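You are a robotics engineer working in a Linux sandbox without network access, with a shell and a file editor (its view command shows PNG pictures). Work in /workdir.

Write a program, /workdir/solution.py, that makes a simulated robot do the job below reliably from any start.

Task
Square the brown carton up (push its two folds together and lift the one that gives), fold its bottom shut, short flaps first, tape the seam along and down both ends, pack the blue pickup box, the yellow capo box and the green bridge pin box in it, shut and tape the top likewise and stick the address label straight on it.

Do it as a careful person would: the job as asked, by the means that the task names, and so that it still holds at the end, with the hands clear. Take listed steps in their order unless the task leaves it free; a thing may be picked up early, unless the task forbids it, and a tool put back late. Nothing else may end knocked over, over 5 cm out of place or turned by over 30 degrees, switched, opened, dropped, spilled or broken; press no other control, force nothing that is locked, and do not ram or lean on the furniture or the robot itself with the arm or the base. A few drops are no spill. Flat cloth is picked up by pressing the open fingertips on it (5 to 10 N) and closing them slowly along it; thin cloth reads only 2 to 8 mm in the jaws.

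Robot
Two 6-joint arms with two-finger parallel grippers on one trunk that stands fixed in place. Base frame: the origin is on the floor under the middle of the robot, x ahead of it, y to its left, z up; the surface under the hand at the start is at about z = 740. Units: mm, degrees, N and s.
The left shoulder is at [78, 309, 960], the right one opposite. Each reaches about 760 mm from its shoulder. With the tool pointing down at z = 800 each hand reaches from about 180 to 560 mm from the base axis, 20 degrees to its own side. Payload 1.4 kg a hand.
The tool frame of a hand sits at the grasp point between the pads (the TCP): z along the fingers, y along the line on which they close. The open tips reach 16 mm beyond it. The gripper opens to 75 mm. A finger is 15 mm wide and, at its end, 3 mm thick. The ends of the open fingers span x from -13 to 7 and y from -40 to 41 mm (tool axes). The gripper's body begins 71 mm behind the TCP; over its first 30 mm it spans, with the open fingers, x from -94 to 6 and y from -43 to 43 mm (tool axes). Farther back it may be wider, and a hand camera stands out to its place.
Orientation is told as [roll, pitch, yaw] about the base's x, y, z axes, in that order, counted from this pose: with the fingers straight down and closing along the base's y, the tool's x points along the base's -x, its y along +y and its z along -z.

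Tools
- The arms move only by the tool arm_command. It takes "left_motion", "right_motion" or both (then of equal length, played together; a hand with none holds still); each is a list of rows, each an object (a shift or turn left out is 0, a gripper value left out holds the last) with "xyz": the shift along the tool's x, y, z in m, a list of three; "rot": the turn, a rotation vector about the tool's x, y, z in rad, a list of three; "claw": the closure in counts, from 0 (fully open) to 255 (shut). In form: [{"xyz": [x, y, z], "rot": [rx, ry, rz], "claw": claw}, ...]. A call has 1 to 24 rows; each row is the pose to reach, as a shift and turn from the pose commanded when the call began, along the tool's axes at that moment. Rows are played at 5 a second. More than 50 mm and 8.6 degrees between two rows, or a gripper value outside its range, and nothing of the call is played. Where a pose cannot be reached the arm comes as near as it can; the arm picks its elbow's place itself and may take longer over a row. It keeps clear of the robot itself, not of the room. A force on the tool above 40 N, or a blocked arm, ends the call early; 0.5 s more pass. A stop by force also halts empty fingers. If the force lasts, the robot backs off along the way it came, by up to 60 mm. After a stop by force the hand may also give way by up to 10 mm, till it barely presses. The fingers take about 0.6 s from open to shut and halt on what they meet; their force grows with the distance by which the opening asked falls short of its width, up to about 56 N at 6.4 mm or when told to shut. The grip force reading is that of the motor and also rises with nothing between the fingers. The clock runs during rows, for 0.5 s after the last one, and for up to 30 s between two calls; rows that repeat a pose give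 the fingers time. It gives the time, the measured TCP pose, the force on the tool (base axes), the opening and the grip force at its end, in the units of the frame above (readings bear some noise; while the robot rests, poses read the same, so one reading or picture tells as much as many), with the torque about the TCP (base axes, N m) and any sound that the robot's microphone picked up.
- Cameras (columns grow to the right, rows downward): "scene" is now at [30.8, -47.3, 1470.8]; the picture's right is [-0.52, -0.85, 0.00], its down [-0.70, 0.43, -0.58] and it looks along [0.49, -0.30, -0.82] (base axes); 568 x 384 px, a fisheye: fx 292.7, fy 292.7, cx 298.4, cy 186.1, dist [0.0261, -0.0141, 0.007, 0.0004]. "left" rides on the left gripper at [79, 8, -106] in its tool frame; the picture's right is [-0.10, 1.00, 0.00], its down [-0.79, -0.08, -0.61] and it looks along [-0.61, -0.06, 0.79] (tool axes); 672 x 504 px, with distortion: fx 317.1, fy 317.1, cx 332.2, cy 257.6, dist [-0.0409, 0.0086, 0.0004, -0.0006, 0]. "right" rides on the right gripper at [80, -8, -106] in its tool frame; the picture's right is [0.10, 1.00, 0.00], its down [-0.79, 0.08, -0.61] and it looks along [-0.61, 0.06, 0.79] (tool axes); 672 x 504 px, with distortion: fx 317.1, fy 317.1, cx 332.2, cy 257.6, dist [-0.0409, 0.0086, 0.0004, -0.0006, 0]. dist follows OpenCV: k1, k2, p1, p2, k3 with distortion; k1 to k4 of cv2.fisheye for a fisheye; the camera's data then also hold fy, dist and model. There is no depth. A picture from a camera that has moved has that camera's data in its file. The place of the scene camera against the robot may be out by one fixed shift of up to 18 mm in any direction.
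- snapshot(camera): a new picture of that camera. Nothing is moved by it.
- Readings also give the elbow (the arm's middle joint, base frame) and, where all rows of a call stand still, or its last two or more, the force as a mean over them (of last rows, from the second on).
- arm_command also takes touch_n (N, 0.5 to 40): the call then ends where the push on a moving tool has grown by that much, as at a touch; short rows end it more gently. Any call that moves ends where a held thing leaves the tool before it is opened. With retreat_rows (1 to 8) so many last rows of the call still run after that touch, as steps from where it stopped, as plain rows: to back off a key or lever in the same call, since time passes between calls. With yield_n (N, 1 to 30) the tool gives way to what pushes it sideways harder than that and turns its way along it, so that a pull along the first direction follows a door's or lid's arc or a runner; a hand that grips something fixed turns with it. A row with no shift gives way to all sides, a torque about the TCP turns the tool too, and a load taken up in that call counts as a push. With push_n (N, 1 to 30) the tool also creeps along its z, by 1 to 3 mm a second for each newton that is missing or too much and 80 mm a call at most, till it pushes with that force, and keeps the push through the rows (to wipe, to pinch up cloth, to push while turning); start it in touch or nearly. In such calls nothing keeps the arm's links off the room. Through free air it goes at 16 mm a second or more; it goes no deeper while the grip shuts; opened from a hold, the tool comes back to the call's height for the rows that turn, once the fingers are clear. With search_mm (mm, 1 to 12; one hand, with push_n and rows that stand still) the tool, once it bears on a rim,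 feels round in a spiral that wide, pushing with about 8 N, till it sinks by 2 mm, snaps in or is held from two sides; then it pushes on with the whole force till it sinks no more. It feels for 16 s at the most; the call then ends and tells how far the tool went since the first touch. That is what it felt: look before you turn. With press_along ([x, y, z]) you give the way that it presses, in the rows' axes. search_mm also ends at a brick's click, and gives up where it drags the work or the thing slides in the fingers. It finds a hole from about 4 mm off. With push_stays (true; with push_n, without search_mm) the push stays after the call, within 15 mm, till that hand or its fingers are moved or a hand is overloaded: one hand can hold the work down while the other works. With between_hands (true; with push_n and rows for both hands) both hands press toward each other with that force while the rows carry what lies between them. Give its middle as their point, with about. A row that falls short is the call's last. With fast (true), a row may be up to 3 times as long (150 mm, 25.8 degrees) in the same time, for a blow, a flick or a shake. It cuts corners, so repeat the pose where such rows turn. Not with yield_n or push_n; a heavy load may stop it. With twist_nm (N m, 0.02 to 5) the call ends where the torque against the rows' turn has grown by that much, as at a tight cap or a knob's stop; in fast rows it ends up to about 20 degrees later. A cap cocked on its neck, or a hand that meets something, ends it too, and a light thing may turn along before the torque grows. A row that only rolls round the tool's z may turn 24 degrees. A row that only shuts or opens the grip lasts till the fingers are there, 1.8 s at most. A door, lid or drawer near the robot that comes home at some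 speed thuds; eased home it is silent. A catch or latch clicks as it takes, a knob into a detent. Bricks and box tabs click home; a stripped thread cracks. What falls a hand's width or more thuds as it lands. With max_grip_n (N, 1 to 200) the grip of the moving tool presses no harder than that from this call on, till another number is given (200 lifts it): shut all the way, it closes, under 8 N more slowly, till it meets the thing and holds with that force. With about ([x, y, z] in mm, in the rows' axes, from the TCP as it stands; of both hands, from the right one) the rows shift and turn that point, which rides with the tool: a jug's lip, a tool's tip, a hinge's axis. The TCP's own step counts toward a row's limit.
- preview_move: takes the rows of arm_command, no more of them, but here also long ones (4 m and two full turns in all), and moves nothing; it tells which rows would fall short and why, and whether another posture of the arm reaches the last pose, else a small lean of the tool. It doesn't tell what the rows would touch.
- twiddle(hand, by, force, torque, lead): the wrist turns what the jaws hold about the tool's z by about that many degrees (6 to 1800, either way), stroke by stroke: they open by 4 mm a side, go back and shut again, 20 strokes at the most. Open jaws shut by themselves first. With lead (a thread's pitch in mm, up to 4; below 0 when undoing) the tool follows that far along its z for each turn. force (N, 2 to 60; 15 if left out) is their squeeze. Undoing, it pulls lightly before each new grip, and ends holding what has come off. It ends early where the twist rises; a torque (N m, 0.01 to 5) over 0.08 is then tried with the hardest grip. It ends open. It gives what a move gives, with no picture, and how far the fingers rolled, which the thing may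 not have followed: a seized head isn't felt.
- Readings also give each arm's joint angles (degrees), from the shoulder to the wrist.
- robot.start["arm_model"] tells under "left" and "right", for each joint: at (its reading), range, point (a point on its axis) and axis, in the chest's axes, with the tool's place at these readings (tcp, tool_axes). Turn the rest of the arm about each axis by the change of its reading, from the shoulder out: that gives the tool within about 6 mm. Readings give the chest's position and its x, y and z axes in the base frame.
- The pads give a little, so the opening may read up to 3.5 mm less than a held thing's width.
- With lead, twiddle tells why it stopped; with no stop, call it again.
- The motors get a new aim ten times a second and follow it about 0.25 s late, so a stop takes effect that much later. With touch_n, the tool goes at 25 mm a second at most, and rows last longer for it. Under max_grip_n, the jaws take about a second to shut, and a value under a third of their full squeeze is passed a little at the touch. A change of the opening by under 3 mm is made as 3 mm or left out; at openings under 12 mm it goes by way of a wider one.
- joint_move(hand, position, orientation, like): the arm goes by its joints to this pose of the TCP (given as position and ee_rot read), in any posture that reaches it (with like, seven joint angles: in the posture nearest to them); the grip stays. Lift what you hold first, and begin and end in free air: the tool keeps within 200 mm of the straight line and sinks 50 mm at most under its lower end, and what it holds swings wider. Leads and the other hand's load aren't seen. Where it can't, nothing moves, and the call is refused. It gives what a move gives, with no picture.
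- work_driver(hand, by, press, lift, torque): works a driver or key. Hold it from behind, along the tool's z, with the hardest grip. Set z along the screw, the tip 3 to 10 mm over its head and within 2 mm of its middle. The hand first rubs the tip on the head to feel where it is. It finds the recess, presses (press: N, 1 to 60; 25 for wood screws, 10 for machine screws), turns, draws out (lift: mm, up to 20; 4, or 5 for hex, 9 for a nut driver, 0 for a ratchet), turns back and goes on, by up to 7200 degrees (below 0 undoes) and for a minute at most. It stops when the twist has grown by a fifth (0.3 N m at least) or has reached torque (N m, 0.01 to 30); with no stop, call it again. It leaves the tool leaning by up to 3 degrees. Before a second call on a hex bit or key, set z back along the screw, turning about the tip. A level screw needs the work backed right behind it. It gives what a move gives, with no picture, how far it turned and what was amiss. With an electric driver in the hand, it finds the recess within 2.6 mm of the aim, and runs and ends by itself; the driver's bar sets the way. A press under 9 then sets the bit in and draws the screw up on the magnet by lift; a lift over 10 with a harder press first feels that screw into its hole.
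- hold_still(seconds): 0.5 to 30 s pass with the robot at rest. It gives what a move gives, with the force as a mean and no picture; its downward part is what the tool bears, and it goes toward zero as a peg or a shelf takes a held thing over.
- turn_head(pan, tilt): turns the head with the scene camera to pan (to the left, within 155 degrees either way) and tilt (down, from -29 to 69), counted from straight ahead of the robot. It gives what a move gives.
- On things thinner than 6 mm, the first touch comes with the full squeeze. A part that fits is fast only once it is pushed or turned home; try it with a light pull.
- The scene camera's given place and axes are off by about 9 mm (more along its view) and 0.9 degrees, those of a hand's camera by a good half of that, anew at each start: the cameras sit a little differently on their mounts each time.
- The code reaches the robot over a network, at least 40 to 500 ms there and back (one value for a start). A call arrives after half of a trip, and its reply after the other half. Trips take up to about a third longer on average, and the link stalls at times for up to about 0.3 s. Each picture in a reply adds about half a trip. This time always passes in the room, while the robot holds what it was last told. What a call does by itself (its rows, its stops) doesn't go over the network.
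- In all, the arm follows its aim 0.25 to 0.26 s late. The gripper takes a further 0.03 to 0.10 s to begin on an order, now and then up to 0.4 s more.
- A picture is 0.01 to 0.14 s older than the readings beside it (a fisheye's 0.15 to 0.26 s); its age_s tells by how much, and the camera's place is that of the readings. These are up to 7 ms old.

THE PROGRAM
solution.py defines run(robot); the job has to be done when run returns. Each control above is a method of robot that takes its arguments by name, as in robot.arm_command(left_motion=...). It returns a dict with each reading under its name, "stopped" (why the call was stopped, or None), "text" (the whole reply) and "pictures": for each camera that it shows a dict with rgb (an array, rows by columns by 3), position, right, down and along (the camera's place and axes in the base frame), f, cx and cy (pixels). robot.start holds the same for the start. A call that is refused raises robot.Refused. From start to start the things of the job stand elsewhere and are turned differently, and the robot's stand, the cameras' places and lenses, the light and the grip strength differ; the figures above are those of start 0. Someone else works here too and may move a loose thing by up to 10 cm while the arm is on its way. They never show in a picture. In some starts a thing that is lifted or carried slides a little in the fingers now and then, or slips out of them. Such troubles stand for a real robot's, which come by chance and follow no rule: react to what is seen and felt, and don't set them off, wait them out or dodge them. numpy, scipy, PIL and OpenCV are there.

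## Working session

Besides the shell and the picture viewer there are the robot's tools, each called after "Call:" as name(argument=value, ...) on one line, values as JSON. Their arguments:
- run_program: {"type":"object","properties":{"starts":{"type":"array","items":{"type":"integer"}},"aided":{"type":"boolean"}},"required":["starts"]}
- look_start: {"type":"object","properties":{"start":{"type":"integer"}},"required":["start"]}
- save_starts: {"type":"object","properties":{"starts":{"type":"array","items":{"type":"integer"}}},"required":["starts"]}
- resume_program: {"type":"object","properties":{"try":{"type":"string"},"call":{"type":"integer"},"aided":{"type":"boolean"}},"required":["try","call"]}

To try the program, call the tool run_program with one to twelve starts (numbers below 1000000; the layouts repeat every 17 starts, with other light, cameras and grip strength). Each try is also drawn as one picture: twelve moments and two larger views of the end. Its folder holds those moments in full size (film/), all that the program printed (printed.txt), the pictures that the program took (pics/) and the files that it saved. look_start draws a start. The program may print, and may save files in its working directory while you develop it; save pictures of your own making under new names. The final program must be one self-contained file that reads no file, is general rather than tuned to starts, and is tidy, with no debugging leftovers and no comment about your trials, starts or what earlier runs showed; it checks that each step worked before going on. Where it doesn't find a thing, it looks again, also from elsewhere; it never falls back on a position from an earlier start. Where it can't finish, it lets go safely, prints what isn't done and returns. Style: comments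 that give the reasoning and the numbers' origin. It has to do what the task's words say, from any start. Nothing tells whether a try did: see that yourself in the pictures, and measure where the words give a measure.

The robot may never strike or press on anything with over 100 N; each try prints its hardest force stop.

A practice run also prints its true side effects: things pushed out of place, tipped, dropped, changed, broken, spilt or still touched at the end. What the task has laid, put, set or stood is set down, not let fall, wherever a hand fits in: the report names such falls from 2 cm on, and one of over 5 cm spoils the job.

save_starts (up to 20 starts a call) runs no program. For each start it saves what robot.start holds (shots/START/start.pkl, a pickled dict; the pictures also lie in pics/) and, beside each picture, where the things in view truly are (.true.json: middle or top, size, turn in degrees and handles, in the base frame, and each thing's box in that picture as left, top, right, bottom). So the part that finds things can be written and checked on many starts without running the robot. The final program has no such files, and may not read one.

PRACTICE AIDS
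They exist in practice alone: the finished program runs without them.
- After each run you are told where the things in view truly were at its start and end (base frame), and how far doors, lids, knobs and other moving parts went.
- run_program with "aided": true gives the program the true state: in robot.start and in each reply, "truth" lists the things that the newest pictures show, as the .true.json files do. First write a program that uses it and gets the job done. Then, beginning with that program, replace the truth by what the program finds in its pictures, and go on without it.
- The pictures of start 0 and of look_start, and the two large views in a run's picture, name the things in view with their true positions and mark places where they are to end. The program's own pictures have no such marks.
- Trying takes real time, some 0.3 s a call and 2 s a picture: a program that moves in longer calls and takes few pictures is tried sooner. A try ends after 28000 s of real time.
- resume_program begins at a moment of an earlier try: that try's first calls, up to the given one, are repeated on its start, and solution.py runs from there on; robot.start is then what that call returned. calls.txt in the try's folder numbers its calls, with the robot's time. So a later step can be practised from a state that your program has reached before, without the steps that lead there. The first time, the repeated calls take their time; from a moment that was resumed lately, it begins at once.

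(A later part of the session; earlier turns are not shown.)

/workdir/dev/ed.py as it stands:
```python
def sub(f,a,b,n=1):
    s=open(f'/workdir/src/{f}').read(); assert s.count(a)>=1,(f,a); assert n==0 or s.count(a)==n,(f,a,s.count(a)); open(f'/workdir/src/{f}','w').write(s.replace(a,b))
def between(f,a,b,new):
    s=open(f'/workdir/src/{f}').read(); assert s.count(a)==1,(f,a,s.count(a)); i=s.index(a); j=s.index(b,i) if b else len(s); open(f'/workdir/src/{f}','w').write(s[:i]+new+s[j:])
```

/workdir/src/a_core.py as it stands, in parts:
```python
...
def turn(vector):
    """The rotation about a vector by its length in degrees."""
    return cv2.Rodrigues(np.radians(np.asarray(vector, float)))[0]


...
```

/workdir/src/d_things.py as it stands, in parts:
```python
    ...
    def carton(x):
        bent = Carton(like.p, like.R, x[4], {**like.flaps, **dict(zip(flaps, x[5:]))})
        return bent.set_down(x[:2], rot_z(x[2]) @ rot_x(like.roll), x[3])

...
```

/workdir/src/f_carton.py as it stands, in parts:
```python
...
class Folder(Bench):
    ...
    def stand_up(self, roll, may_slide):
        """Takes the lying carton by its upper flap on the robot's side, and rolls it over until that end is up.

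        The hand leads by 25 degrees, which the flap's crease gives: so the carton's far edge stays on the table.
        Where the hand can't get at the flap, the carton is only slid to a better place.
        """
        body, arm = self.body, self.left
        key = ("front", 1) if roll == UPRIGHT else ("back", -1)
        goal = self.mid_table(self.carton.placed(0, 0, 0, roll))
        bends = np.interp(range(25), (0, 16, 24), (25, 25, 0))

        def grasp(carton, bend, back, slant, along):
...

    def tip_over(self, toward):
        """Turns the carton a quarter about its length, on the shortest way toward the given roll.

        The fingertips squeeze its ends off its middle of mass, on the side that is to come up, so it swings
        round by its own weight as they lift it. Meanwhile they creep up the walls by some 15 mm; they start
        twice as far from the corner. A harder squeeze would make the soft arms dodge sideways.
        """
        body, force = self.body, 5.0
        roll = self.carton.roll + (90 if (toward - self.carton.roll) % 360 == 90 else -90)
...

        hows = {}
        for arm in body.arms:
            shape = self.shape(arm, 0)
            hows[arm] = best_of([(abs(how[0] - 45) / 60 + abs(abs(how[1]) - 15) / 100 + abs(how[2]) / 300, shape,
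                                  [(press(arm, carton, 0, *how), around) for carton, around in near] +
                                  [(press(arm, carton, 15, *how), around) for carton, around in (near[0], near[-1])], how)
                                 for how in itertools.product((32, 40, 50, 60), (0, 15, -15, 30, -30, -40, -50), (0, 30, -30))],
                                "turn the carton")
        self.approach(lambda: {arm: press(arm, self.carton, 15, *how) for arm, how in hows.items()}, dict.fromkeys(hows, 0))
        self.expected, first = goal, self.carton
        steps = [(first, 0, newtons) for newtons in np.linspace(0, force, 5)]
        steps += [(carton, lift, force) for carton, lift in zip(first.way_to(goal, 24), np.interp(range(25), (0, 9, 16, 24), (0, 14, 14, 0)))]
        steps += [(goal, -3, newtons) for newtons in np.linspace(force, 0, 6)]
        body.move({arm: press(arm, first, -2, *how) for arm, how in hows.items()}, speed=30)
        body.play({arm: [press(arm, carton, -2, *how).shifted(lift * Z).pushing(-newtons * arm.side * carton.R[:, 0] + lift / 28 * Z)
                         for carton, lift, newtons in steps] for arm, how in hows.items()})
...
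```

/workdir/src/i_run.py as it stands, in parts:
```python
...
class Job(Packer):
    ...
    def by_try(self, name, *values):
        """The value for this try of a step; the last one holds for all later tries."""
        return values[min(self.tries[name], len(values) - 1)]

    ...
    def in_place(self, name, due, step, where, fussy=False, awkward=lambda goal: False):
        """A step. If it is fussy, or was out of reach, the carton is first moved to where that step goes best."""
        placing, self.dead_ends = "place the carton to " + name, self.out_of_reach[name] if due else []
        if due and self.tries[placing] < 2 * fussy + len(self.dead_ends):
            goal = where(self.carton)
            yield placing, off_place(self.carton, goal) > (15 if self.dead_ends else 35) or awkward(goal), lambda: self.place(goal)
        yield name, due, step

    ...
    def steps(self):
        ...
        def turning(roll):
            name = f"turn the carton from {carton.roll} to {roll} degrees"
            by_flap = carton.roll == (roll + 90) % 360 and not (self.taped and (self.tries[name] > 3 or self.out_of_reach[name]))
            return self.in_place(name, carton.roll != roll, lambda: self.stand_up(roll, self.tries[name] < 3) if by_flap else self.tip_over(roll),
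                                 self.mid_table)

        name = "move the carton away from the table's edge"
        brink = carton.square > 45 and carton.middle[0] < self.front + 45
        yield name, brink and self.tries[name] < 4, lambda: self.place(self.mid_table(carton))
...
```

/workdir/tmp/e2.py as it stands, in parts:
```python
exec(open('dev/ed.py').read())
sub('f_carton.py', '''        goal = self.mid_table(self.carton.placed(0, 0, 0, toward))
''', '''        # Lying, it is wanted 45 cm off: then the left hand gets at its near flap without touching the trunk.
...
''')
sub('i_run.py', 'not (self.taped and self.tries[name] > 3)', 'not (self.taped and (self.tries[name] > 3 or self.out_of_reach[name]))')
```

```bash
cd /workdir && grep -E "TT|choose|TROUBLE|watch|==|STOP|TEXT" runs/111_start78/log.txt
```

```text
   377 watch [474 -188 867] y-53 r270 sq87 FB90 RB90 BB90 BT-3 LB90 | err [1 1 1] [0 0 0] sq-1 
== 377 turn the carton from 270 to 90 degrees #1 (3 s)
choose turn the carton 0.88 [40, 15, 0] 
choose turn the carton 1.0 [50, -50, 0] 
TT 3 [474 -191 866] roll 270 tiltx 0 low 1 [-115 -1 -49][2 -2 -1] [113 3 -44][-2 1 1] 1 1
TT 6 [475 -192 866] roll 270 tiltx 0 low 0 [-115 -2 -49][3 -4 -1] [113 3 -44][-3 3 1] 1 1
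TT 9 [469 -196 880] roll 258 tiltx 0 low 1 [-115 -3 -47][2 -2 1] [112 1 -45][-3 3 1] 1 1
TT 12 [466 -200 891] roll 242 tiltx -1 low 1 [-114 -5 -48][3 -3 0] [113 1 -48][-2 3 1] 1 1
TT 15 [440 -216 878] roll 194 tiltx -4 low 26 [-114 -5 -53][3 -3 0] [112 3 -57][-2 3 1] 1 0
TT 18 [437 -218 883] roll 188 tiltx -4 low 40 [-114 -5 -54][2 -3 1] [112 4 -58][-2 3 2] 1 0
TT 21 [441 -217 882] roll 188 tiltx -5 low 38 [-114 -5 -54][3 -4 0] [112 4 -58][-2 3 2] 1 0
TT 24 [444 -217 867] roll 188 tiltx -5 low 23 [-115 -4 -54][2 -3 1] [112 4 -58][-2 4 1] 1 0
TT 27 [448 -218 845] roll 187 tiltx -3 low 6 [-114 -4 -54][2 -3 0] [112 4 -57][-2 4 0] 1 0
TT 30 [451 -221 819] roll 180 tiltx 0 low 0 [-114 -2 -55][2 -3 1] [113 5 -56][-1 4 0] 1 0
TT 33 [452 -221 819] roll 180 tiltx 0 low 0 [-115 -3 -54][2 -3 -1] [114 4 -55][-1 2 -1] 1 0
TT 36 [452 -221 819] roll 180 tiltx 0 low 0 [-116 -5 -50][1 0 -1] [116 5 -50][0 0 0] 1 0
   419 watch [451 -220 820] y-63 r180 sq89 FB90 RB90 BB90 BT-3 LB90 | err [0 1 1] [0 0 0] sq1 
== 419 turn the carton from 180 to 90 degrees #1 (39 s)
choose stand the carton up 0.63 [22, -20] 
TT 3 [447 -225 830] roll 162 tiltx 0 low 0 [-7 109 -93][0 -1 -1] [138 481 45][0 0 0] -12 0
TT 6 [436 -230 836] roll 146 tiltx -1 low 0 [-7 110 -89][-1 0 0] [154 434 166][0 0 0] -8 0
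TT 9 [427 -230 837] roll 133 tiltx -3 low 0 [-7 110 -87][-1 1 1] [174 376 248][0 0 0] -7 0
TT 12 [416 -223 836] roll 121 tiltx -6 low 2 [-7 110 -85][0 0 1] [209 315 298][0 0 0] -7 0
TT 15 [416 -223 837] roll 109 tiltx -5 low 12 [-7 109 -87][0 0 1] [227 247 344][0 0 0] -7 0
TT 18 [421 -219 832] roll 101 tiltx -5 low 16 [-7 110 -86][0 0 1] [250 200 368][0 0 0] -7 0
TT 21 [435 -220 813] roll 100 tiltx -3 low 3 [-8 110 -86][-1 1 1] [264 202 375][0 0 0] -6 0
TT 24 [442 -221 799] roll 94 tiltx -1 low 0 [-8 110 -82][0 0 0] [288 168 386][0 0 0] -3 0
TT 27 [445 -221 795] roll 91 tiltx 0 low 0 [-7 110 -78][0 -1 0] [291 148 396][0 0 0] 0 0
   457 watch [446 -218 793] y-82 r90 sq88 FB90 FT-3 RB90 BB90 LB90 | err [1 2 1] [0 0 0] sq-0 
== 457 pack the blue pickup box #1 (83 s)
```

```bash
cd /workdir && cat > tmp/e3.py <<'EOF'
exec(open('dev/ed.py').read())
sub('f_carton.py', "The hand leads by 25 degrees, which the flap's crease gives: so the carton's far edge stays on the table.", "The hand starts 25 degrees ahead, which the flap's crease gives, so the wrist has that much less to turn.")
sub('f_carton.py', "    def tip_over(self, toward):", "    def tip_over(self, toward, least):")
sub('f_carton.py', '''                                "turn the carton")''', '''                                "turn the carton", least)''')
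sub('i_run.py', '''            name = f"turn the carton from {carton.roll} to {roll} degrees"
            by_flap = carton.roll == (roll + 90) % 360 and not (self.taped and (self.tries[name] > 3 or self.out_of_reach[name]))
            return self.in_place(name, carton.roll != roll, lambda: self.stand_up(roll, self.tries[name] < 3) if by_flap else self.tip_over(roll),
                                 self.mid_table)
''', '''            name = f"turn the carton from {carton.roll} to {roll} degrees"
            if carton.roll == (roll + 90) % 360 and not (self.taped and (self.tries[name] > 3 or self.out_of_reach[name])):
                step = functools.partial(self.stand_up, roll, self.by_try(name, True, True, False))
            else:
                step = functools.partial(self.tip_over, roll, self.by_try(name, 0.25, -0.5))
            return self.in_place(name, carton.roll != roll, step, self.mid_table)
''')
EOF
python3 tmp/e3.py; tail -qn1 runs/107_start*/log.txt; grep -B12 -A6 "blocked" runs/107_start66/log.txt | cut -c1-200; grep -hE "TROUBLE|STOP|leant" runs/10[567]_start*/log.txt | sed -E 's/^[0-9]+ //; s/row [0-9]+/row N/; s/[0-9]+ N/N N/' | cut -c1-120 | sort | uniq -c | sort -rn
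```

```text
label [0 53 3] yaw -89.719165897124 0 [76.0, 114.0, 0.0]
label [4 53 5] yaw -90.4075736674358 0 [76.0, 114.0, 0.0]
label [1 53 -4] yaw -89.58489658076046 0 [76.0, 114.0, 0.0]
label [2 52 -3] yaw -90.03887587695311 0 [76.0, 114.0, 0.0]
label [0 53 -1] yaw -91.05660681734108 0 [76.0, 114.0, 0.0]
label [1 53 0] yaw -88.82493246146623 0 [76.0, 114.0, 0.0]
label [-17 21 -461] yaw -37.84283331322854 0 [76.0, 114.0, 0.0]
label [4 53 1] yaw -91.4239622306092 0 [76.0, 114.0, 0.0]
seize gun 21.8 58.9
   787 in hand taken centre [0 -1 -4] handle [1 1 -4] tilt 0 0 w 21.8
ways up 43 [0.]
route right 0.0 45 [13 13] 
      held [ 1.  -0.9  0.7 12.2] 0.12
   793 in hand upright centre [86 -9 3] handle [86 -5 -4] tilt 90 95 w 22.1
choose hold the flaps shut 1.0 34 
route left 0.0 11 [13 13] 
recheck 0.92 [-0.7 -1.   2.6]
   796 close [422 -222 795] y-59 r90 sq87 FB90 FT43 RB90 RT85 BB90 BT41 LB90 LT91 | err [1 -1 2] [0 0 0] sq0 
      807 shut l err [-5 -4 -3] F [1 -1 -13]
      held [-5.3 -0.2 -2.9 -6.2] 0.06
814 STOP stopped in row 2 (right hand): the arm was blocked; the commanded pose is now the measured one
814 TROUBLE stopped in row 2 (right hand): the arm was blocked; the commanded pose is now the measured one
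route left 0.0 12 [13 13] 
      held [ 0.2 -0.6  0.8 10.1] 0.08
route right 0.0 41 [13 13] 
      held [-1.1 -0.1 -1.7  3.6] 0.07
   830 in hand back centre [84 -2 -10] handle [84 0 -12] tilt 1 0 w 21.8
route right 0.0 31 [13 13] 
     32 STOP stopped in row N (right hand): the held thing left the tool; the commanded pose is now the measured one
      7 TROUBLE no way to hold a long flap
      6 TEXT ['the left forearm leant on something, up to N N']
      5 TROUBLE the carton can't be seen
      5 TEXT ['the right forearm leant on something, up to N N']
      3 TROUBLE stopped in row N (right hand): the held thing left the tool; the commanded pose is now the measured one
      3 TROUBLE no way to turn the carton
      3 TROUBLE no way to move the green bridge pin box
      2 TROUBLE the blue pickup box is not where it was
      2 TROUBLE no way to move the blue pickup box
      2 TROUBLE an arm fell short
      1 TROUBLE the yellow capo box is not where it was
      1 TROUBLE stopped in row N (right hand): the force on the tool passed its limit at N N (the readings are from after the st
      1 TROUBLE stopped in row N (right hand): the arm was blocked; the commanded pose is now the measured one
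      1 TROUBLE no way to move the carton
      1 STOP stopped in row N (right hand): the force on the tool passed its limit at N N (the readings are from after th
      1 STOP stopped in row N (right hand): the arm was blocked; the commanded pose is now the measured one
```

```bash
cd /workdir && sed -n '/# -* folding/,$p' src/f_carton.py
```

```text
    # ---------------------------------------------------------------- folding

    def drag(self, arm, grasp, goal):
        """Moves the carton to the goal by a flap. grasp gives the hand's pose for any place of the carton."""
        goal = self.carton.set_down(goal.middle, goal.R)
        if off_place(self.carton, goal) > 12:
            self.expected = goal
            lift = self.weight / 3 * Z      # lightened, it drags less on the soft arm
            self.body.move({arm: [grasp(carton).pushing(lift) for carton in self.carton.way_to(goal, 4)] + [grasp(goal)]}, speed=40, spin=15)
            self.body.settle(arm, within=4)
            self.carton = goal

    def fold_short(self, arm):
        """Folds the short flap on this arm's side, while the other hand holds the near long flap.

        As long as the carton is a mere tube, a push anywhere but right beside the held wall would shear it.
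        """
        body, other, end, held = self.body, self.other(arm), self.carton.upper_end, self.carton.near_side
        key, shape, holder = (held, end), self.shape(arm, 0), self.shape(other, 30)
        goal = self.spot(self.carton, *FOR_SHORT_FLAPS)
        later = self.spot_for_long_flaps(self.carton) if arm is self.left else goal

        def grasp(carton, hold, back=0):
            return pinching(other, carton.flap(*key), end, *hold, 18, back)

        def bent(carton, angle):
            return carton.folded(np.interp(angle, (0, 25), (carton.square, 89)), held).bent({(arm.name, end): angle})

        def on_flap(carton, angle, force, lean, pitch, spin):
            inward, near = -arm.side * carton.R[:, 0], -carton.wall(held).R[:, 2]
            flap, late = bent(carton, angle).flap(arm.name, end), np.interp(angle, (55, 100), (0, 1))
            lean = np.interp(angle, (100, 135), (lean, min(0.7 * lean, 25)))
            R = axes(np.tan(np.radians([lean, pitch])) @ [inward, -near] - Z, near) @ rot_z(-late * spin * arm.side)
            beside = max((35 if self.taped else 11) + np.tan(np.radians(pitch)) * (FLAP + 4 - 62 * cosd(angle)),
                         np.interp(angle + 12 * arm.side, (45, 100, 120, 150), (0, 90, 90, 65)))
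            spot = flap.at(x=np.sign(flap.R[:, 0] @ near) * (WIDE / 2 - beside), y=end * (62 - FLAP / 2), z=-CARD / 2)
            return touching(spot, flap.R[:, 2], R).pushing(force * flap.R[:, 2], spot)

        def pushes(carton, holds):
            """The options for the pushing hand, with each of these (cost, hold) of the other one."""
            angles = (-18, 15, 45, 70, 90, 115, 135, 147)
            ways = {how: [on_flap(carton, a, 5 * (a > 0), *how) for a in angles]
                    for how in itertools.product((5, 15, 25, 35, 44), (0, 4, 8, 12, 18, 24), (90, 70, 110))}
            for cost, hold in holds:
                near = [self.around(bent(carton, max(a, 0)), other=(self.shape(other, 3), grasp(carton, hold))) for a in angles]
                for how, way in ways.items():
                    yield cost + abs(how[0] - 15) / 80 + how[1] / 30 + abs(how[2] - 90) / 200, shape, list(zip(way, near)), (hold, how)

        def push(poses):
            body.play({arm: poses, other: [holding.pushing(-pose.force * [1, 1, 0], pose.p) for pose in poses]})
            DEV.watched(self, 'push', arm)  #dev

        places, holds = [(carton, self.around(carton, [key])) for carton in (self.carton, goal, later)], []
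        for hold in itertools.product((22, 30, 38, 45, 55, 65, 72, 80, 90), (50, 70, 88, 97)):
            found = ease(holder, [(grasp(carton, hold, back), around) for carton, around in places for back in (0, 1)], 0)
            if found > 0:
                holds.append((0.6 * (1 - found) + abs(hold[0] - 45) / 100 + abs((70 if arm is self.right else 88) - hold[1]) / 60, hold))
        hold, _ = best_of(pushes(goal, sorted(holds)[:5]), "fold a short flap")
        self.approach(lambda: {other: grasp(self.carton, hold, 1)}, {other: 34})
        body.move({other: grasp(self.carton, hold)}, speed=60)
        self.seize(other, "flap", 1.2, 6)
        self.drag(other, lambda carton: grasp(carton, hold), goal)
        holding, start = other.goal, self.carton.flaps[arm.name, end]
        _, how = best_of(pushes(self.carton, [(0, hold)]), "fold a short flap", -1)
        self.approach(lambda: {arm: on_flap(self.carton, start - 18, 0, *how)}, {arm: 0}, lambda views: self.recheck_carton(views, False))
        carton, self.expected = self.carton, bent(self.carton, 85)
        push([on_flap(carton, a, np.interp(a - start, (0, 35), (1, 5.5)), *how) for a in np.arange(start - 14, 86, 4.5)])
        # The flap's corners catch on the rim unless the carton is square within 3 degrees. So the finger
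        # lets up, which frees it of its friction, and rocks the carton through square as it comes down again.
        squaring = -unit(arm.side * carton.R[:, 2] + (1 if held == "front" else -1) * carton.R[:, 0])
        for bias in (0, 2, -2, 3):
            push([on_flap(carton, a, np.interp(a, (60, 85), (0.5, 4)), *how) for a in (80, 70, 62, 62, 70, 80, 88)])
            push([on_flap(carton, a, 4, *how).pushing((bias + n) * squaring)
                  for a, n in zip(range(91, 120, 3), (1, 2, 2, 0, -2, -2, 0, 2, 1, 0))])
            DEV.note('      depth', round(arm.pose.p[2] - on_flap(carton, 90, 0, *how).p[2]))  #dev
            if arm.pose.p[2] < on_flap(carton, 106, 0, *how).p[2]:
                push([on_flap(carton, a, 5, *how) for a in (*range(120, 150, 5), 148, 148)])
                break
        push([on_flap(carton, a, np.interp(a, (80, 145), (0, 4)), *how) for a in (135, 120, 110, 100, 90, 80, 70)[bias != 0:]])
        body.move({arm: arm.goal.shifted(30 * Z)})
        self.carton = self.expected
        if arm is self.left:
            self.travel({arm: lookout(arm)}, exact=False)
            self.drag(other, lambda carton: grasp(carton, hold), later)
        body.grip({other: 30})
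        body.move({other: grasp(self.carton, hold, 1)}, speed=60)

    def crease(self, side):
        """Squeezes a folded short flap against its wall, so that it stays down by itself.

        A crease keeps about half of its greatest bend. The jaws stand astride the wall, so the carton
        feels no push.
        """
        body, arm, end = self.body, self.right, self.carton.upper_end
        key = (side, end)

        def astride(depth, gap, width, lean, across):
            wall = self.carton.wall(side)
            far, hinge = wall.R[:, 0] * np.sign(wall.R[0, 0]), self.carton.flap(*key, 0).at(y=-end * FLAP / 2)
            return tip_at(hinge + across * far - depth * Z + (width / 2 - CARD / 2 - gap) * wall.R[:, 2], leaning(far, lean, -far))

        shape, around = self.shape(arm, 52), self.around(without=[key])
        how = best_of([(how[0] / 100 + abs(how[1]) / 200, shape,
                        [(astride(depth, 5, 52, *how), around) for depth in (-50, 30)] + [(astride(30, 0, 10, *how), around)], how)
                       for how in itertools.product((0, 8, 16, 24), range(-30, 31, 10))], "crease a flap")
        self.approach(lambda: {arm: astride(-50, 6, 52, *how)}, {arm: 52})
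        self.expected = self.carton.bent({key: 92})
        body.move({arm: [astride(depth, 6, 52, *how).pushing(-force * Z) for depth, force in ((-25, 0), (0, 7), (15, 7), (30, 6))]}, speed=35)
        DEV.watched(self, 'astride', arm)  #dev
        if arm.pose.p[2] > arm.goal.p[2] + 20:
            raise Trouble("the fingers don't get down astride the wall")
        for width, force in ((36, 4), (14, 3)):
            body.move({arm: astride(30, 0, width, *how).pushing(-force * Z)}, speed=20, widths={arm: width})
        body.move({arm: astride(30, 6, 52, *how).pushing(-2 * Z)}, speed=40, widths={arm: 52})
        body.move({arm: astride(-40, 6, 52, *how)}, speed=60)

    def spot_for_long_flaps(self, carton, without=()):
        shape, fixed = self.shape(self.left, 30), Obstacles(self.things(["gun", *BOXES]))

        def hardship(carton):
            return 1 - min(max(ease(shape, [(by_corner(self.left, carton, side, *step, slant), fixed)
                                            for step in ((88, 8, 0), (52, 0, 1), (0, 0, 1))], -1) for slant in SLANTS)
                           for side in ("front", "back"))
        return self.spot(carton, *FOR_LONG_FLAPS, hardship, without)

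    def fold_long(self, side):
        """Takes a long flap by its left corner and rolls it down. By the second one, it drags the carton to where it is taped.

        The crease yields at 0.5 N m, which would tip the carton over. Pressed down with 8 N, 6 cm
        inside the wall, the carton stands firm, and the table takes all of the load.
        """
        body, arm, end = self.body, self.left, self.carton.upper_end
        key, goal = (side, end), self.spot_for_tape(self.carton) if side == self.carton.near_side else self.carton

        def grasp(carton, *how):
            return by_corner(arm, carton, side, *how)

        shape, before, after = self.shape(arm, 30), self.around(without=[key]), self.around(goal, [key])
        slant = best_of([(abs(slant - 22) / 120, shape,
                          [(grasp(self.carton, *step, slant), before) for step in ((None, 0, 1), (None, 0, 0), (35, 8, 0), (55, 8, 0))] +
                          [(grasp(self.carton, 88, 8, 0, slant), Obstacles([]))] + [(grasp(goal, 50, 0, back, slant), after) for back in (0, 1)],
                          slant) for slant in SLANTS], "hold a long flap")
        self.approach(lambda: {arm: grasp(self.carton, None, 0, 1, slant)}, {arm: 34})
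        body.move({arm: grasp(self.carton, None, 0, 0, slant)}, speed=50)
        self.seize(arm, "flap", 1.2, 6)
        first = self.carton.flaps[key]
        self.carton = self.carton.bent({key: 48})
        most = min(8, 4 * (MOST_LEAD - 10) / arm.lead(grasp(self.carton, 88, 4, 0, slant)))     # the flap stays a little higher than told
        body.play({arm: [grasp(self.carton, a, min(most, 1 + (a - first) / 4), 0, slant) for a in (*np.arange(first + 5, 87, 5), 88, 88, 88)]})
        DEV.watched(self, 'rolled', arm)  #dev
        body.play({arm: [grasp(self.carton, a, np.clip((a - 54) / 4, 0, most), 0, slant) for a in (*range(80, 54, -5), 52, 52)]})
        if side == self.carton.near_side:
            self.drag(arm, lambda carton: grasp(carton, 52, 0, 0, slant), goal)
        body.grip({arm: 30})
        body.move({arm: grasp(self.carton, 50, 0, 1, slant)}, speed=60)
```

```bash
cd /workdir && cat src/g_tape.py
```

```text
# ------------------------------------------------------------------ taping

# Places on a strip, in mm from the middle of the seam: just short of the carton's edge, just round it, and the end.
TOP = LONG / 2 + CARD - 10
WALL = TOP + 10 + np.pi / 2 * ROLLER + 12
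FOOT = WALL - 12 + LEG
LAST_LEAN = 46      # of the gun on its way down; below 41 degrees the blade bears on the wall, and cuts


def shut(carton):
    return carton.bent({(side, carton.upper_end): 90 for side in Carton.SIDES})


def fingertips(carton, s, w, above, force, lean, heading, roll):
    """The left hand's pose with its fingertips on the shut face, s mm along the seam and w mm behind it."""
    way = carton.way
    toward, tip = -rot_z(heading) @ way, carton.middle + s * way + w * np.cross(way, Z) + (FACE + above) * Z
    return touching(tip, -Z, leaning(toward, lean, -toward) @ rot_z(roll)).pushing(-force * Z, tip)


def shifted_gun(gun, by, degrees):
    """The gun, shifted, and turned about its middle, as it lies flat there."""
    R = rot_z(yaw_of(gun.R) + degrees)
    return Pose((gun.p + by + (gun.R - R) @ GUN_MIDDLE) * [1, 1, 0] + (TABLE + 28) * Z, R)


def propped(gun):
    return gun.R[2, 2] < cosd(5)


def gun_offset(gun, goal):
    return (goal.p - gun.p + (goal.R - gun.R) @ GUN_MIDDLE) * [1, 1, 0], wrap(yaw_of(goal.R) - yaw_of(gun.R))


def gun_apart(gun, goal):
    """How far the gun is from the goal, in mm; a degree counts as two."""
    shift, degrees = gun_offset(gun, goal)
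    return max(np.linalg.norm(shift), 2 * abs(degrees))


def tape_shown(views, carton, others):
    """Which share of its right leg, of the seam and of its left leg shows tape; None for a part that is hidden.

    The tape has the hue of the bare card beside it, but twice its saturation; at 70 degrees from
    straight on, 1.25 times, and beyond that its sheen hides it.
    """
    shares = []
    for first, last in ((-WALL - 20, -WALL + 7), (-TOP, TOP + 1), (WALL - 6, WALL + 21)):
        roller, press = np.array([on_seam(carton, s) for s in np.arange(first, last, 5)]).transpose(1, 0, 2)
        spots = (roller + (ROLLER - 1) * press)[:, None] + np.array([-12, 0, 12, -50, 50])[:, None] * np.cross(carton.way, Z)
        shown, taped = np.zeros((2, len(spots)), bool)
        for view in views:
            seen, saturation = view.sees(spots, carton.blocks() + others), sample(view.colours[1].astype(np.float32), view.pixels(spots))
            if seen[:, 3:].sum() > 3:
                taped |= seen[:, :3].all(1) & (saturation[:, :3].mean(1) > 1.14 * np.median(saturation[:, 3:][seen[:, 3:]]))
                shown |= taped | seen[:, :3].all(1) & (unit(spots.mean((0, 1)) - view.p) @ press[0] > cosd(68))
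        shares.append(taped[shown].mean() if shown.sum() > 2 else None)
        DEV.note('      tape', shown.sum(), taped.sum())  #dev
    return shares


class Taper(Folder):
    """The steps with the tape gun."""

    def recheck_gun(self, views):
        gun = find_gun(views, self.carton.blocks(), self.gun)
        if not gun or np.linalg.norm(gun_offset(self.gun, gun)[0]) > 20:
            raise Trouble("the gun is not where it was")
        self.gun = gun
        DEV.watched(self, 'gun')  #dev

    def at_handle(self, gun, up=0.0):
        """The right hand's pose for taking the gun, with the camera toward its head: only so can the wrist stand it up."""
        return wielding(gun_in_tool(SLANT), gun.p + up * Z, gun.R)

    def gun_room(self, gun):
        return min(self.right.room(self.at_handle(gun, up)) for up in (0, 80))

    def gun_roll(self):
        """A block round the roll, with one face toward the right arm."""
        middle = self.gun.p + self.gun.R @ ROLL
        return Block(middle, axes(Z, middle - self.right.base), [2 * ROLL_RADIUS, 2 * ROLL_RADIUS, 48])

    def gun_spot(self):
        """A place for the gun that is out of the carton's way, and at which the wrist can turn round to take it."""
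        upright = self.carton.folded(90).placed(0, 0, 0, UPRIGHT)
        cartons = [self.carton, self.spot_for_long_flaps(upright, ["gun"]), self.spot_for_tape(upright, ["gun"])]
        near, spots = self.things(["gun"]) + [carton.wall(side) for carton in cartons for side in carton.SIDES], []
        if self.carton.square < 20:     # the right hand needs room to lean beside the flat carton's fold
            near.append(Block(self.carton.at(LONG / 2 + WIDE + 12), self.carton.R, [24, TALL, 60]))
        for start, dx, dy in itertools.product({self.gun, self.gun_home}, range(-180, 91, 30), range(-150, 61, 30)):
            turned = (shifted_gun(start, np.array([dx, dy, 0]), degrees) for degrees in range(0, 100, 3))
            spots += itertools.islice((gun for gun in turned if self.gun_room(gun) > (3 if gun_apart(gun, self.gun) < 1 else 8)), 1)

        def cost(gun):
            far = gun_apart(self.gun, gun)
            return (far / 300 + 0.3 * (far > 1) + max(0, 50 - room_between(gun_blocks(gun), near)) / 30 +
                    max(0, 10 - room_between(gun_blocks(gun), self.neighbours())) / 8 +
                    max(0, self.front + 75 - (gun.p + gun.R @ GUN_MIDDLE)[0]) / 10)
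        if not spots:
            raise Unreachable("no way to take the gun")
        DEV.note('dry', 'gun spot', gun_offset(self.gun, min(spots, key=cost)), round(min(map(cost, spots)), 2))  #dev
        return min(spots, key=cost)

    def shift_gun(self, goal):
        """Moves the gun by its handle, as far toward the goal as the arm can follow. It is dragged where the way is free."""
        body, arm = self.body, self.right
        shape, things = self.shape(arm, 50), self.things(["gun"]) + self.carton.blocks()

        def way(end):
            shift, degrees = gun_offset(self.gun, end)
            return [shifted_gun(self.gun, t * shift, t * degrees) for t in np.linspace(0, 1, 7)]

        def grasp(gun, up, along, flip, pitch, roll):
            R = gun.R @ rot_z(flip) @ rpy(roll, pitch, 0)
            return Pose(gun.p + gun.R @ [along, *HANDLE[1:]] + up * unit(Z - R[:, 2]), R)

        def stations(gun):
            around = Obstacles(things + self.neighbours()[2:] + gun_blocks(gun)[1:])
            return lambda how: [(grasp(gun, up, *how), around) for up in (0, 60)]

        grasps, here, options = [], stations(self.gun), []
        for how in itertools.product((-185, -205, -230, -260), (0, 180), range(-60, 61, 12), (0, 12, -12, 24, -24, 36, -36)):
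            found = ease(shape, here(how), -0.5)
            if found > -0.5:
                astray = max(0, self.border - STATION - grasp(self.gun, 0, *how).p[1])      # among the neighbour's things
                grasps.append((max(0, 0.5 - found) + (-185 - how[0]) / 250 + abs(how[2]) / 200 + abs(how[3]) / 20 + astray / 40 +
                               0.4 * (self.failed_grasps.count(how[:2]) + self.failed_grasps.count(how[1:3])), how))
        shift, degrees = gun_offset(self.gun, goal)
        for shifted, turned in itertools.product((1, 0.75, 0.5, 0.25), (1, 0.7, 0.35, 0)):
            end = shifted_gun(self.gun, shifted * shift, turned * degrees)
            rooms, there = [room_between(gun_blocks(gun), things) for gun in way(end)], stations(end)
            blocked = min(rooms) < min(rooms[0] - 3, 0)
            for cost, how in sorted(grasps)[:40] if rooms[-1] > min(rooms[0] - 3, 0) else ():
                carried = (blocked or propped(self.gun)) and how[0] == -185 and abs(how[3]) < 20      # held near its middle, it can be
                if carried or not blocked:
                    cost += gun_apart(end, goal) / 60 + blocked + 2 * (propped(self.gun) and not carried)
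                    drag = [(grasp(gun, 0, *how), there(how)[0][1]) for gun in ([] if carried else way(end)[1:-1])]
                    options.append((cost, shape, there((*how[:3], 0) if carried else how) + drag, (end, carried, *how)))
        try:
            end, carried, *how = best_of(options, "move the gun")
        except Unreachable:
            shift = self.draw_nearer("gun", self.gun_roll, self.recheck_gun)
            self.gun = shifted_gun(self.gun, shift, 0)
            return
        self.failed_grasps += [tuple(how[:2]), tuple(how[1:3])]     # until it has come off
        self.approach(lambda: {arm: grasp(self.gun, 60, *how)}, {arm: 50}, self.recheck_gun)
        take = grasp(self.gun, 0, *how)
        body.move({arm: take}, speed=50)
        self.seize(arm, "gun", 16, 38 if how[3] else 27, max_grip_n=14 if how[3] and not carried else 200)      # rolled jaws tip it up
        if carried:
            square = grasp(self.gun, 0, *how[:3], 0)
            self.hold_gun(Pose((self.gun.p - square.p) @ square.R, square.R.T @ self.gun.R))
            body.move({arm: [take, take.shifted(70 * Z)]}, speed=60)
            self.gun = end
            self.put_gun_down()
        else:
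            body.move({arm: [grasp(gun, 0, *how).pushing(2 * Z) for gun in way(end)[1:]] + [grasp(end, 0, *how)]}, speed=50, spin=20)
            body.grip({arm: 50}, max_grip_n=200)
            body.move({arm: grasp(end, 60, *how)}, speed=80)
            self.gun = end
        self.failed_grasps = []

    def hold_gun(self, held):
        self.held, arm = held, self.right
        arm.load, arm.weight, arm.weight_at = gun_balls(held), GUN_WEIGHT, held.p + held.R @ GUN_MIDDLE

    def recheck_hold(self):
        self.hold_gun(find_gun_in_hand(self.body.look("right"), self.right.pose, self.held) or self.held)

    def take_gun(self):
        body, arm = self.body, self.right
        self.approach(lambda: {arm: self.at_handle(self.gun, 70)}, {arm: 60}, self.recheck_gun)
        body.move({arm: self.at_handle(self.gun)}, speed=50)
        body.settle(arm, within=2)
        self.seize(arm, "gun", 16, 27, max_grip_n=200)
        self.hold_gun(gun_in_tool(SLANT))
        DEV.in_hand(self, 'taken')  #dev
        body.move({arm: [self.at_handle(self.gun, up) for up in (0, 80)]}, speed=60)

    def ways_up(self, last):
        """Ways to stand the gun up, the most careful one first.

        It is turned round level before its handle rises, and kept low and over the station: should it
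        slip, it then falls on its plate, and on nothing else.
        """
        arm, held, ways = self.right, self.held, []
        start, end = (Pose(pose.p + pose.R @ held.p, pose.R @ held.R) for pose in (arm.goal, last))
        yaw, heading = yaw_of(start.R), 180 + wrap(atan2d(end.R[1, 2], end.R[0, 2]) - 180)
        yaw, rise = heading - (heading - yaw + 60) % 360 + 60, turn_of(rot_z(-heading) @ end.R)
        for late, *bulge in itertools.product((0.55, 0.35, 0.1), (0, -45, -90, -135), (60, 30, 0, -40), (0, 45, 100)):
            stops, harm = [], 1.5 * (0.55 - late) + bulge[2] / 150
            for t in np.arange(1, 8) / 8:
                level, up = rot_z(yaw + t * (heading - yaw)), max(0, t - late) / (1 - late)
                R = level @ turn(up * rise)
                roller = (1 - t) * (start.p + start.R @ GUN_MIDDLE) + t * (end.p + end.R @ GUN_MIDDLE) - R @ GUN_MIDDLE
                roller = np.r_[roller[:2], (1 - up) * start.p[2] + up * end.p[2]] + np.sqrt(4 * t * (1 - t)) * np.array(bulge)
                stops.append(wielding(held, roller, R))
                harm += (max(0, self.border - STATION - (roller + level @ [-295, 32, 0])[1]) / 300 +
                         max(0, self.front + 60 - (roller + level @ GUN_MIDDLE)[0]) / 100)
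            if min(map(arm.room, stops)) > 4:
                ways.append((harm, stops))
        DEV.note('ways up', len(ways), np.round(sorted(w[0] for w in ways)[:1], 2))  #dev
        return [stops for _, stops in sorted(ways, key=lambda way: way[0])]

    def put_gun_down(self):
        body, arm = self.body, self.right
        self.recheck_hold()
        self.travel({arm: wielding(self.held, self.gun.p + 70 * Z, self.gun.R)}, exact=False)
        self.recheck_hold()
        grasp = wielding(self.held, self.gun.p, self.gun.R)
        body.move({arm: grasp.shifted(40 * Z)}, speed=60)
        body.settle(arm, within=2)
        DEV.in_hand(self, 'back')  #dev
        body.move({arm: [grasp.shifted(8 * Z)]}, speed=50)
        body.move({arm: [grasp, grasp.pushing(-arm.weight * Z, grasp.p + grasp.R @ arm.weight_at)]}, speed=15)
        arm.load, arm.weight, self.held = None, 0.0, None
        body.move({arm: grasp})
        body.grip({arm: 55})
        body.move({arm: grasp.shifted(70 * Z)}, speed=80)

    def taping(self, carton, things):
        """The ease of the hardest part of a strip, and how the left hand steadies the carton for its last leg."""
        held, carton = gun_in_tool(SLANT), shut(carton)
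        gun, hand, free = Shape(self.right, 22, gun_balls(held)), Shape(self.left, 0), Obstacles(things)
        way = [rolling(carton, held, *step) for step in (
            (TOP, LAST_LEAN, 0), (WALL, LAST_LEAN, 6), (FOOT + 5, LAST_LEAN, 5), (FOOT + 5, 33, 5), (FOOT + 5, 44, 0, 8),
            (-FOOT, -5, 0, 50), (-FOOT, -5, 6), (-TOP, 0, 7), (TOP, 35, 7))]
        way = [pose.pushing(GUN_WEIGHT * Z, pose.p + pose.R @ (held.p + held.R @ GUN_MIDDLE)) for pose in way]
        own = ease(gun, [(pose, free) for pose in way], -1)
        if own <= -1:
            return own, None
        behind = Obstacles(things + carton.blocks(), (gun, *way[:3]))
        found, how = easiest([(abs(how[0] - 50) / 300 + how[1] / 200 + how[2] / 100 + abs(how[3] + 30) / 300 + abs(how[4]) / 600, hand,
                               [(fingertips(carton, *how[:2], above, force, *how[2:]), behind) for above, force in ((0, 13), (30, 0))], how)
                              for how in itertools.product((50, 85), (45, 58, 66), (46, 54, 62, 75), (-40, -55, -70), (0, -45, -90))])
        return min(own, found), how

    def spot_for_tape(self, carton, without=()):
        def hardship(there):
            key = (*np.round(there.middle / [1, 1, 30]), round(yaw_of(there.R)))
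            if key not in self.eases:
                self.eases[key] = self.taping(there, [self.leaflet])[0]
            return 1.5 * max(0, 0.8 - self.eases[key])
        return self.spot(carton, *FOR_TAPE, hardship, without)

    def hold_shut(self):
        """Presses both long flaps down with the left hand, a fingertip on each; the jaws close as they sink.

        The leaning hand would slide back along the seam; a seventh of the force, pushed along it, stops that.
        """
        body, arm = self.body, self.left

        def straddle(above, force, lean):
            return fingertips(self.carton, 60, 0, above, force, lean, 0, 0).pushing(-force / 7 * self.carton.way)

        shape, free = self.shape(arm, 40), self.around(shut(self.carton))
        beside = self.around(shut(self.carton), other=(self.shape(self.right), rolling(self.carton, self.held, -10, 0, 7)))
        lean = best_of([(lean / 100, shape, [(straddle(70, 0, lean), free), (straddle(0, 14, lean), beside)], lean)
                        for lean in (34, 38, 42, 46, 52, 60)], "hold the flaps shut", -1.5)
        self.approach(lambda: {arm: straddle(75, 0, lean)}, {arm: OPEN})
        for above, force, width in ((42, 0, OPEN), (25, 5, 62), (13, 8, 44), (3, 12, 28), (0, 14, 18)):
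            body.move({arm: straddle(above, force, lean)}, speed=30, widths={arm: width})
        DEV.watched(self, 'shut', arm)  #dev
        if abs(arm.pose.p[2] - arm.goal.p[2]) > 18:
            raise Trouble("the long flaps don't go down together")
        self.expected, self.carton = self.carton, shut(self.carton)

    def lay_strip(self, brace):
        """Lays one strip: up the right end, along the seam and down the left end.

        The tape sticks under 4 N or more. On an edge that push would throw the soft arm off its way,
        so the roller goes round the edges just clear of them. Tells for each part if the tape was heard to come off the roll.
        """
        body, left, right = self.body, self.left, self.right
        aside, marks = Pose([330, 380, 1080], rpy(0, -30, 10)), [len(body.heard)]

        def gun(*step):
            return rolling(self.carton, self.held, *step)

        def roll(*steps, speed=30):
            """Goes through (s, lean, force, gap) steps; the left hand bears a third of the push against an end."""
            paths = {right: right.line([gun(*step) for step in steps], speed)}
            against = [hold.pushing(-row.force * [1, 1, 0] / 3) for row in paths[right]]
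            if hold.force.any() and any(np.linalg.norm(pose.force - left.goal.force) > 0.9 for pose in against):
                paths[left] = against
            body.play(paths)
            DEV.rolled(self, steps[-1])  #dev

        def beyond(s):
            """How far the roller is from where it should be."""
            return right.pose.p + right.pose.R @ self.held.p - on_seam(self.carton, s)[0]

        def feel(s, lean):
            """Rests the roller on a face, too lightly to stick, and so learns where that face is."""
            self.recheck_hold()
            body.settle(right)
            for _ in range(5):
                roll((s, lean, 0), (s, lean, 2), speed=15)
                press = on_seam(self.carton, s)[1]
                farther = beyond(s) @ press
                self.carton = self.carton.moved(self.carton.middle + farther * press, self.carton.R)
                if abs(farther) < 3:
                    return
            raise Trouble("the roller does not find the carton")

        def round_edge(first, last):
            """Goes from one (s, lean, gap) to the other."""
            roll((*first[:2], 0, 0), *[(s, lean, 0, gap) for s, lean, gap in np.linspace(first, last, 5)])

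        def let_go():
            body.move({left: [Pose(left.pose.p, left.goal.R), Pose(left.pose.p + 45 * unit(Z - left.goal.R[:, 2]), left.goal.R)]}, speed=60)

        self.travel({right: gun(-FOOT, -5, 0, 50)}, exact=False, preferred=self.ways_up(gun(-FOOT, -5, 0, 50)))
        self.recheck_hold()
        DEV.in_hand(self, 'upright')  #dev
        self.hold_shut()
        hold = left.goal
        body.move({right: gun(-FOOT, -5, 0, 10)}, speed=60)
        feel(-FOOT, -5)
        roll((-FOOT, -5, 6), (-WALL, -5, 6))
        round_edge((-WALL, -5, 6), (-TOP, 0, 12))     # at this end the flaps may gape a little
        marks.append(len(body.heard))
        feel(-TOP, 0)
        roll((-TOP, 0, 7), (-10, 0, 7))
        # Half of the strip holds the flaps. The left hand makes room, and comes back behind the gun.
        let_go()
        self.travel({left: aside}, {left: 0}, exact=False)
        hold = left.goal
        self.recheck_hold()
        roll((TOP, 35, 7))
        marks.append(len(body.heard))
        roll((TOP, 35, 2), (TOP, LAST_LEAN, 0, 5))
        feel(TOP, LAST_LEAN)
        self.travel({left: fingertips(self.carton, *brace[:2], 30, 0, *brace[2:])})
        body.move({left: [fingertips(self.carton, *brace[:2], 0, force, *brace[2:]) for force in (0, 14)]}, speed=25)
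        hold = left.goal
        round_edge((TOP, LAST_LEAN, 6), (WALL + 3, LAST_LEAN, 6))
        for _ in range(3):
            if beyond(WALL + 3)[2] > 4.5:       # it rests on the edge: the carton has crept along with it
                self.carton = self.carton.moved(self.carton.middle + 6 * self.carton.way, self.carton.R)
                roll((WALL - 6, LAST_LEAN, 0, 6), (WALL + 3, LAST_LEAN, 0, 6))
        feel(WALL + 3, LAST_LEAN)
        roll((WALL + 3, LAST_LEAN, 5), (FOOT + 5, LAST_LEAN, 5))
        roll((FOOT + 5, 33, 5))
        roll((FOOT + 5, 44, 0), (FOOT + 5, 44, 0, 8))
        let_go()
        self.travel({left: aside}, exact=False)
        body.move({right: gun(FOOT, 30, 0, 35).shifted(90 * Z)}, speed=80)
        self.expected = None
        return ["rip" in body.heard[first:last] for first, last in zip(marks, [*marks[1:], None])]

    def tape(self):
        found, brace = self.taping(self.carton, self.things(["gun"]))
        DEV.note('choose brace', round(found, 2), brace)  #dev
        if found < -1:
            raise Unreachable("no way to tape the carton")
        self.take_gun()
        heard = self.lay_strip(brace)
        self.put_gun_down()
        views, carton = self.watch(), self.carton
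        end = carton.middle - LONG / 2 * carton.way
        views += self.look_from(self.right, [end - far * carton.way + [back, 0, up] for far, back, up in
                                             ((230, -40, 150), (200, -100, 160), (180, -160, 170), (160, -200, 200))], end)
        shares = [sound if share is None else share for share, sound in zip(tape_shown(views, shut(carton), self.things()), heard)]
        DEV.note('tape', np.round(shares, 2).tolist(), heard, collections.Counter(self.body.heard))  #dev
        if min(shares) > 0.7 and min(carton.flaps[side, carton.upper_end] for side in ("front", "back")) > 58:     # a loose one is at 45
            self.taped.add(carton.upper_end)
            self.carton = shut(carton)
```

```bash
cd /workdir && cat src/d_gun.py; grep -h "held \[" runs/10[4-7]_start*/log.txt | awk '{print $NF}' | sort -n | awk '{b=int($1*10); c[b]++} END{for(i=0;i<=10;i++) print i/10, c[i]+0}'; grep -E "held \[.*\] 0\.[0-4]" runs/10[4-7]_start*/log.txt | cut -c1-120; sed -n '/== .*tape the top #1/,/== .*stick/p' runs/107_start66/log.txt | grep -vE "^(route|box|carton|label|gun) " | cut -c1-160 | head -70
```

```text
# ---------------------------------------------------------------- the tape gun
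# Its axes: the origin in the middle of the roller, x from the handle toward the head, y toward the
# blade, z along the roller to the open side, which is up where it lies.

ROLLER = 12.0
ROLL, ROLL_RADIUS = np.array([-102.5, 60.3, 0]), 52.5
HANDLE = np.array([-182.0, 32, -5])
SLANT = 10.0
GUN_WEIGHT, GUN_MIDDLE = 4.2, np.array([-120.0, 45, 0])
GUN_BALLS = np.array([[*ROLL[:2] + 28 * np.array([cosd(a), sind(a)]), 0, 28] for a in range(0, 360, 45)] +
                     [[-x, 32, 0, 15] for x in (160, 190, 250, 285)] + [[-45, 22, z, 14] for z in (-16, 14)] +
                     [[0, 0, z, 9] for z in (-18, 16)])


def gun_in_tool(slant):
    """The gun's pose in the frame of the tool that holds it, the camera toward its head."""
    R = (rot_z(180) @ rpy(0, slant, 0)).T
    return Pose(-R @ HANDLE, R)


def wielding(held, roller, R):
    """The tool's pose for a pose of the gun."""
    tool = R @ held.R.T
    return Pose(roller - tool @ held.p, tool)


def gun_axes(way, lean):
    """The gun upright on its way, the blade behind, the handle leaning ahead."""
    x, y = -sind(lean) * way - cosd(lean) * Z, -cosd(lean) * way + sind(lean) * Z
    return np.column_stack([x, y, np.cross(x, y)])


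def on_seam(carton, s):
    """The roller's middle, and the way that it presses, s mm along the tape from the middle of the seam."""
    way = carton.way
    flat, arc = LONG / 2 + CARD, np.pi / 2 * ROLLER
    bend = np.sign(s) * np.clip(90 * (abs(s) - flat) / arc, 0, 90)
    out = cosd(bend) * Z + sind(bend) * way
    return carton.middle + np.clip(s, -flat, flat) * way + (FACE - max(0, abs(s) - flat - arc)) * Z + ROLLER * out, -out


def rolling(carton, held, s, lean, force, gap=0.0):
    """The right hand's pose with the roller s mm along the tape."""
    roller, press = on_seam(carton, s)
    return wielding(held, roller - gap * press, gun_axes(carton.way, lean)).pushing(force * press, roller)


def gun_balls(held):
    return np.column_stack([held.p + GUN_BALLS[:, :3] @ held.R.T, GUN_BALLS[:, 3]])


def gun_blocks(gun):
    """Blocks round the handle, the roll and the head of the lying gun."""
    return [Block(gun.p + gun.R @ [x, y, 1], gun.R @ rot_z(angle), size) for x, y, angle, size in (
        (-231, 32, 0, [126, 30, 40]), (-111, 65, 0, [88, 88, 58]), (-41, 15, -25, [115, 40, 58]))]
0 3
0.1 1
0.2 0
0.3 0
0.4 0
0.5 4
0.6 63
0.7 184
0.8 216
0.9 16
1 0
runs/107_start66/log.txt:      held [ 1.  -0.9  0.7 12.2] 0.12
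runs/107_start66/log.txt:      held [-5.3 -0.2 -2.9 -6.2] 0.06
runs/107_start66/log.txt:      held [ 0.2 -0.6  0.8 10.1] 0.08
runs/107_start66/log.txt:      held [-1.1 -0.1 -1.7  3.6] 0.07
== 773 tape the top #1 (1251 s)
choose brace 1.0 (85, 66, 46, -40, -45)
   777 gun  gun err [0 -3 3]
seize gun 21.8 58.9
   787 in hand taken centre [0 -1 -4] handle [1 1 -4] tilt 0 0 w 21.8
ways up 43 [0.]
      held [ 1.  -0.9  0.7 12.2] 0.12
   793 in hand upright centre [86 -9 3] handle [86 -5 -4] tilt 90 95 w 22.1
choose hold the flaps shut 1.0 34 
recheck 0.92 [-0.7 -1.   2.6]
   796 close [422 -222 795] y-59 r90 sq87 FB90 FT43 RB90 RT85 BB90 BT41 LB90 LT91 | err [1 -1 2] [0 0 0] sq0 
      807 shut l err [-5 -4 -3] F [1 -1 -13]
      held [-5.3 -0.2 -2.9 -6.2] 0.06
814 STOP stopped in row 2 (right hand): the arm was blocked; the commanded pose is now the measured one
814 TROUBLE stopped in row 2 (right hand): the arm was blocked; the commanded pose is now the measured one
      held [ 0.2 -0.6  0.8 10.1] 0.08
      held [-1.1 -0.1 -1.7  3.6] 0.07
   830 in hand back centre [84 -2 -10] handle [84 0 -12] tilt 1 0 w 21.8
pinned left [-3.5 -0.1 -0.2] [ 0.1  0.1 -0.3]
pinned right [-2.1  2.9  2.6] [ 0.2 -0.1 -0. ]
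   848 watch [394 -154 793] y-57 r90 sq87 FB90 FT42 RB90 RT86 BB90 BT41 LB90 LT92 | err [1 0 1] [0 0 0] sq-0 
dry spot 0.58 [417 -236 792] y-96 r90 sq90 
dry spot 0.01 [417 -224 792] y-59 r90 sq90 
dry gun spot (array([-24.7, -54.7,  -0. ]), np.float64(3.185150039914248)) 0.5
== 848 move the gun for the top #1 (1359 s)
choose move the gun 1.0 [np.False_, -230, 0, -24, 0] 
   851 gun  gun err [2 -1 -1]
seize gun 21.8 59.2
   865 watch [395 -153 792] y-57 r90 sq87 FB90 FT42 RB90 RT86 BB90 BT40 LB90 LT91 | err [1 1 0] [0 0 0] sq-0 
dry spot 0.58 [417 -236 792] y-96 r90 sq90 
dry spot 0.01 [417 -224 792] y-59 r90 sq90 
dry gun spot (array([-0.,  0., -0.]), np.float64(0.0)) 0.25
dry spot 0.01 [417 -224 792] y-59 r90 sq87 
== 865 place the carton to tape the top #1 (1382 s)
choose slide the carton 0.83 [40, 0, 1, 0] 
choose slide the carton 0.8 [32, -15, 1, 0] 
recheck 0.73 [-0.5  1.4 -1.1]
   870 close [394 -152 791] y-58 r90 sq88 FB90 FT40 RB90 RT87 BB90 BT42 LB90 LT91 | err [1 2 -1] [0 0 0] sq0 
   884 watch [420 -223 793] y-72 r90 sq87 FB90 FT40 RB90 RT86 BB90 BT42 LB90 LT91 | err [2 0 0] [0 0 0] sq-0 
dry spot 0.58 [417 -236 792] y-96 r90 sq90 
dry spot 0.01 [417 -224 792] y-59 r90 sq90 
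dry gun spot (array([-0.,  0., -0.]), np.float64(0.0)) 0.25
dry spot 0.01 [417 -224 792] y-59 r90 sq87 
== 884 place the carton to tape the top #2 (1407 s)
choose slide the carton 0.92 [32, 0, 1, 0] 
choose slide the carton 0.98 [32, -30, 1, 0] 
recheck 0.88 [-2.2 -0.2  1.9]
   889 close [418 -223 795] y-72 r90 sq87 FB90 FT41 RB90 RT86 BB90 BT41 LB90 LT93 | err [0 0 2] [0 0 0] sq-1 
   902 watch [421 -225 793] y-57 r90 sq88 FB90 FT42 RB90 RT89 BB90 BT41 LB90 LT91 | err [2 0 0] [0 0 0] sq0 
dry spot 0.58 [417 -236 792] y-96 r90 sq90 
dry spot 0.01 [417 -224 792] y-59 r90 sq90 
dry gun spot (array([ 0., -0., -0.]), np.float64(0.0)) 0.27
== 902 tape the top #2 (1430 s)
choose brace 1.0 (50, 58, 54, -40, -45)
   906 gun  gun err [0 -2 3]
seize gun 21.8 58.5
   920 in hand taken centre [2 -1 2] handle [2 2 2] tilt 0 1 w 21.8
ways up 15 [0.]
      held [ 3.5 -1.8  4.9  2.9] 0.66
   926 in hand upright centre [2 -2 0] handle [2 -1 1] tilt 93 93 w 21.8
choose hold the flaps shut 1.0 34 
recheck 0.89 [-3.2  1.1  2.4]
   929 close [417 -224 795] y-57 r90 sq88 FB90 FT39 RB90 RT85 BB90 BT41 LB90 LT90 | err [-1 1 2] [0 0 0] sq0 
      940 shut l err [-3 4 -3] F [1 -2 -13]
      held [ 0.1 -0.4 -0.3 -0.4] 0.71
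      948 roll [-182 -5 2] err [-1 -1 -1] w 21.8 L [-2 3 -3] 14
      949 roll [-144 -5 6] err [4 -1 -2] w 21.8 L [-2 3 -3] 16
      950 roll [-104 0 0 12] err [-1 0 -1] w 21.8 L [-2 3 -3] 16
      held [-0.5  0.4  0.7  0.6] 0.7
      952 roll [-104 0 2] err [-1 0 -1] w 21.8 L [-2 3 -3] 17
```

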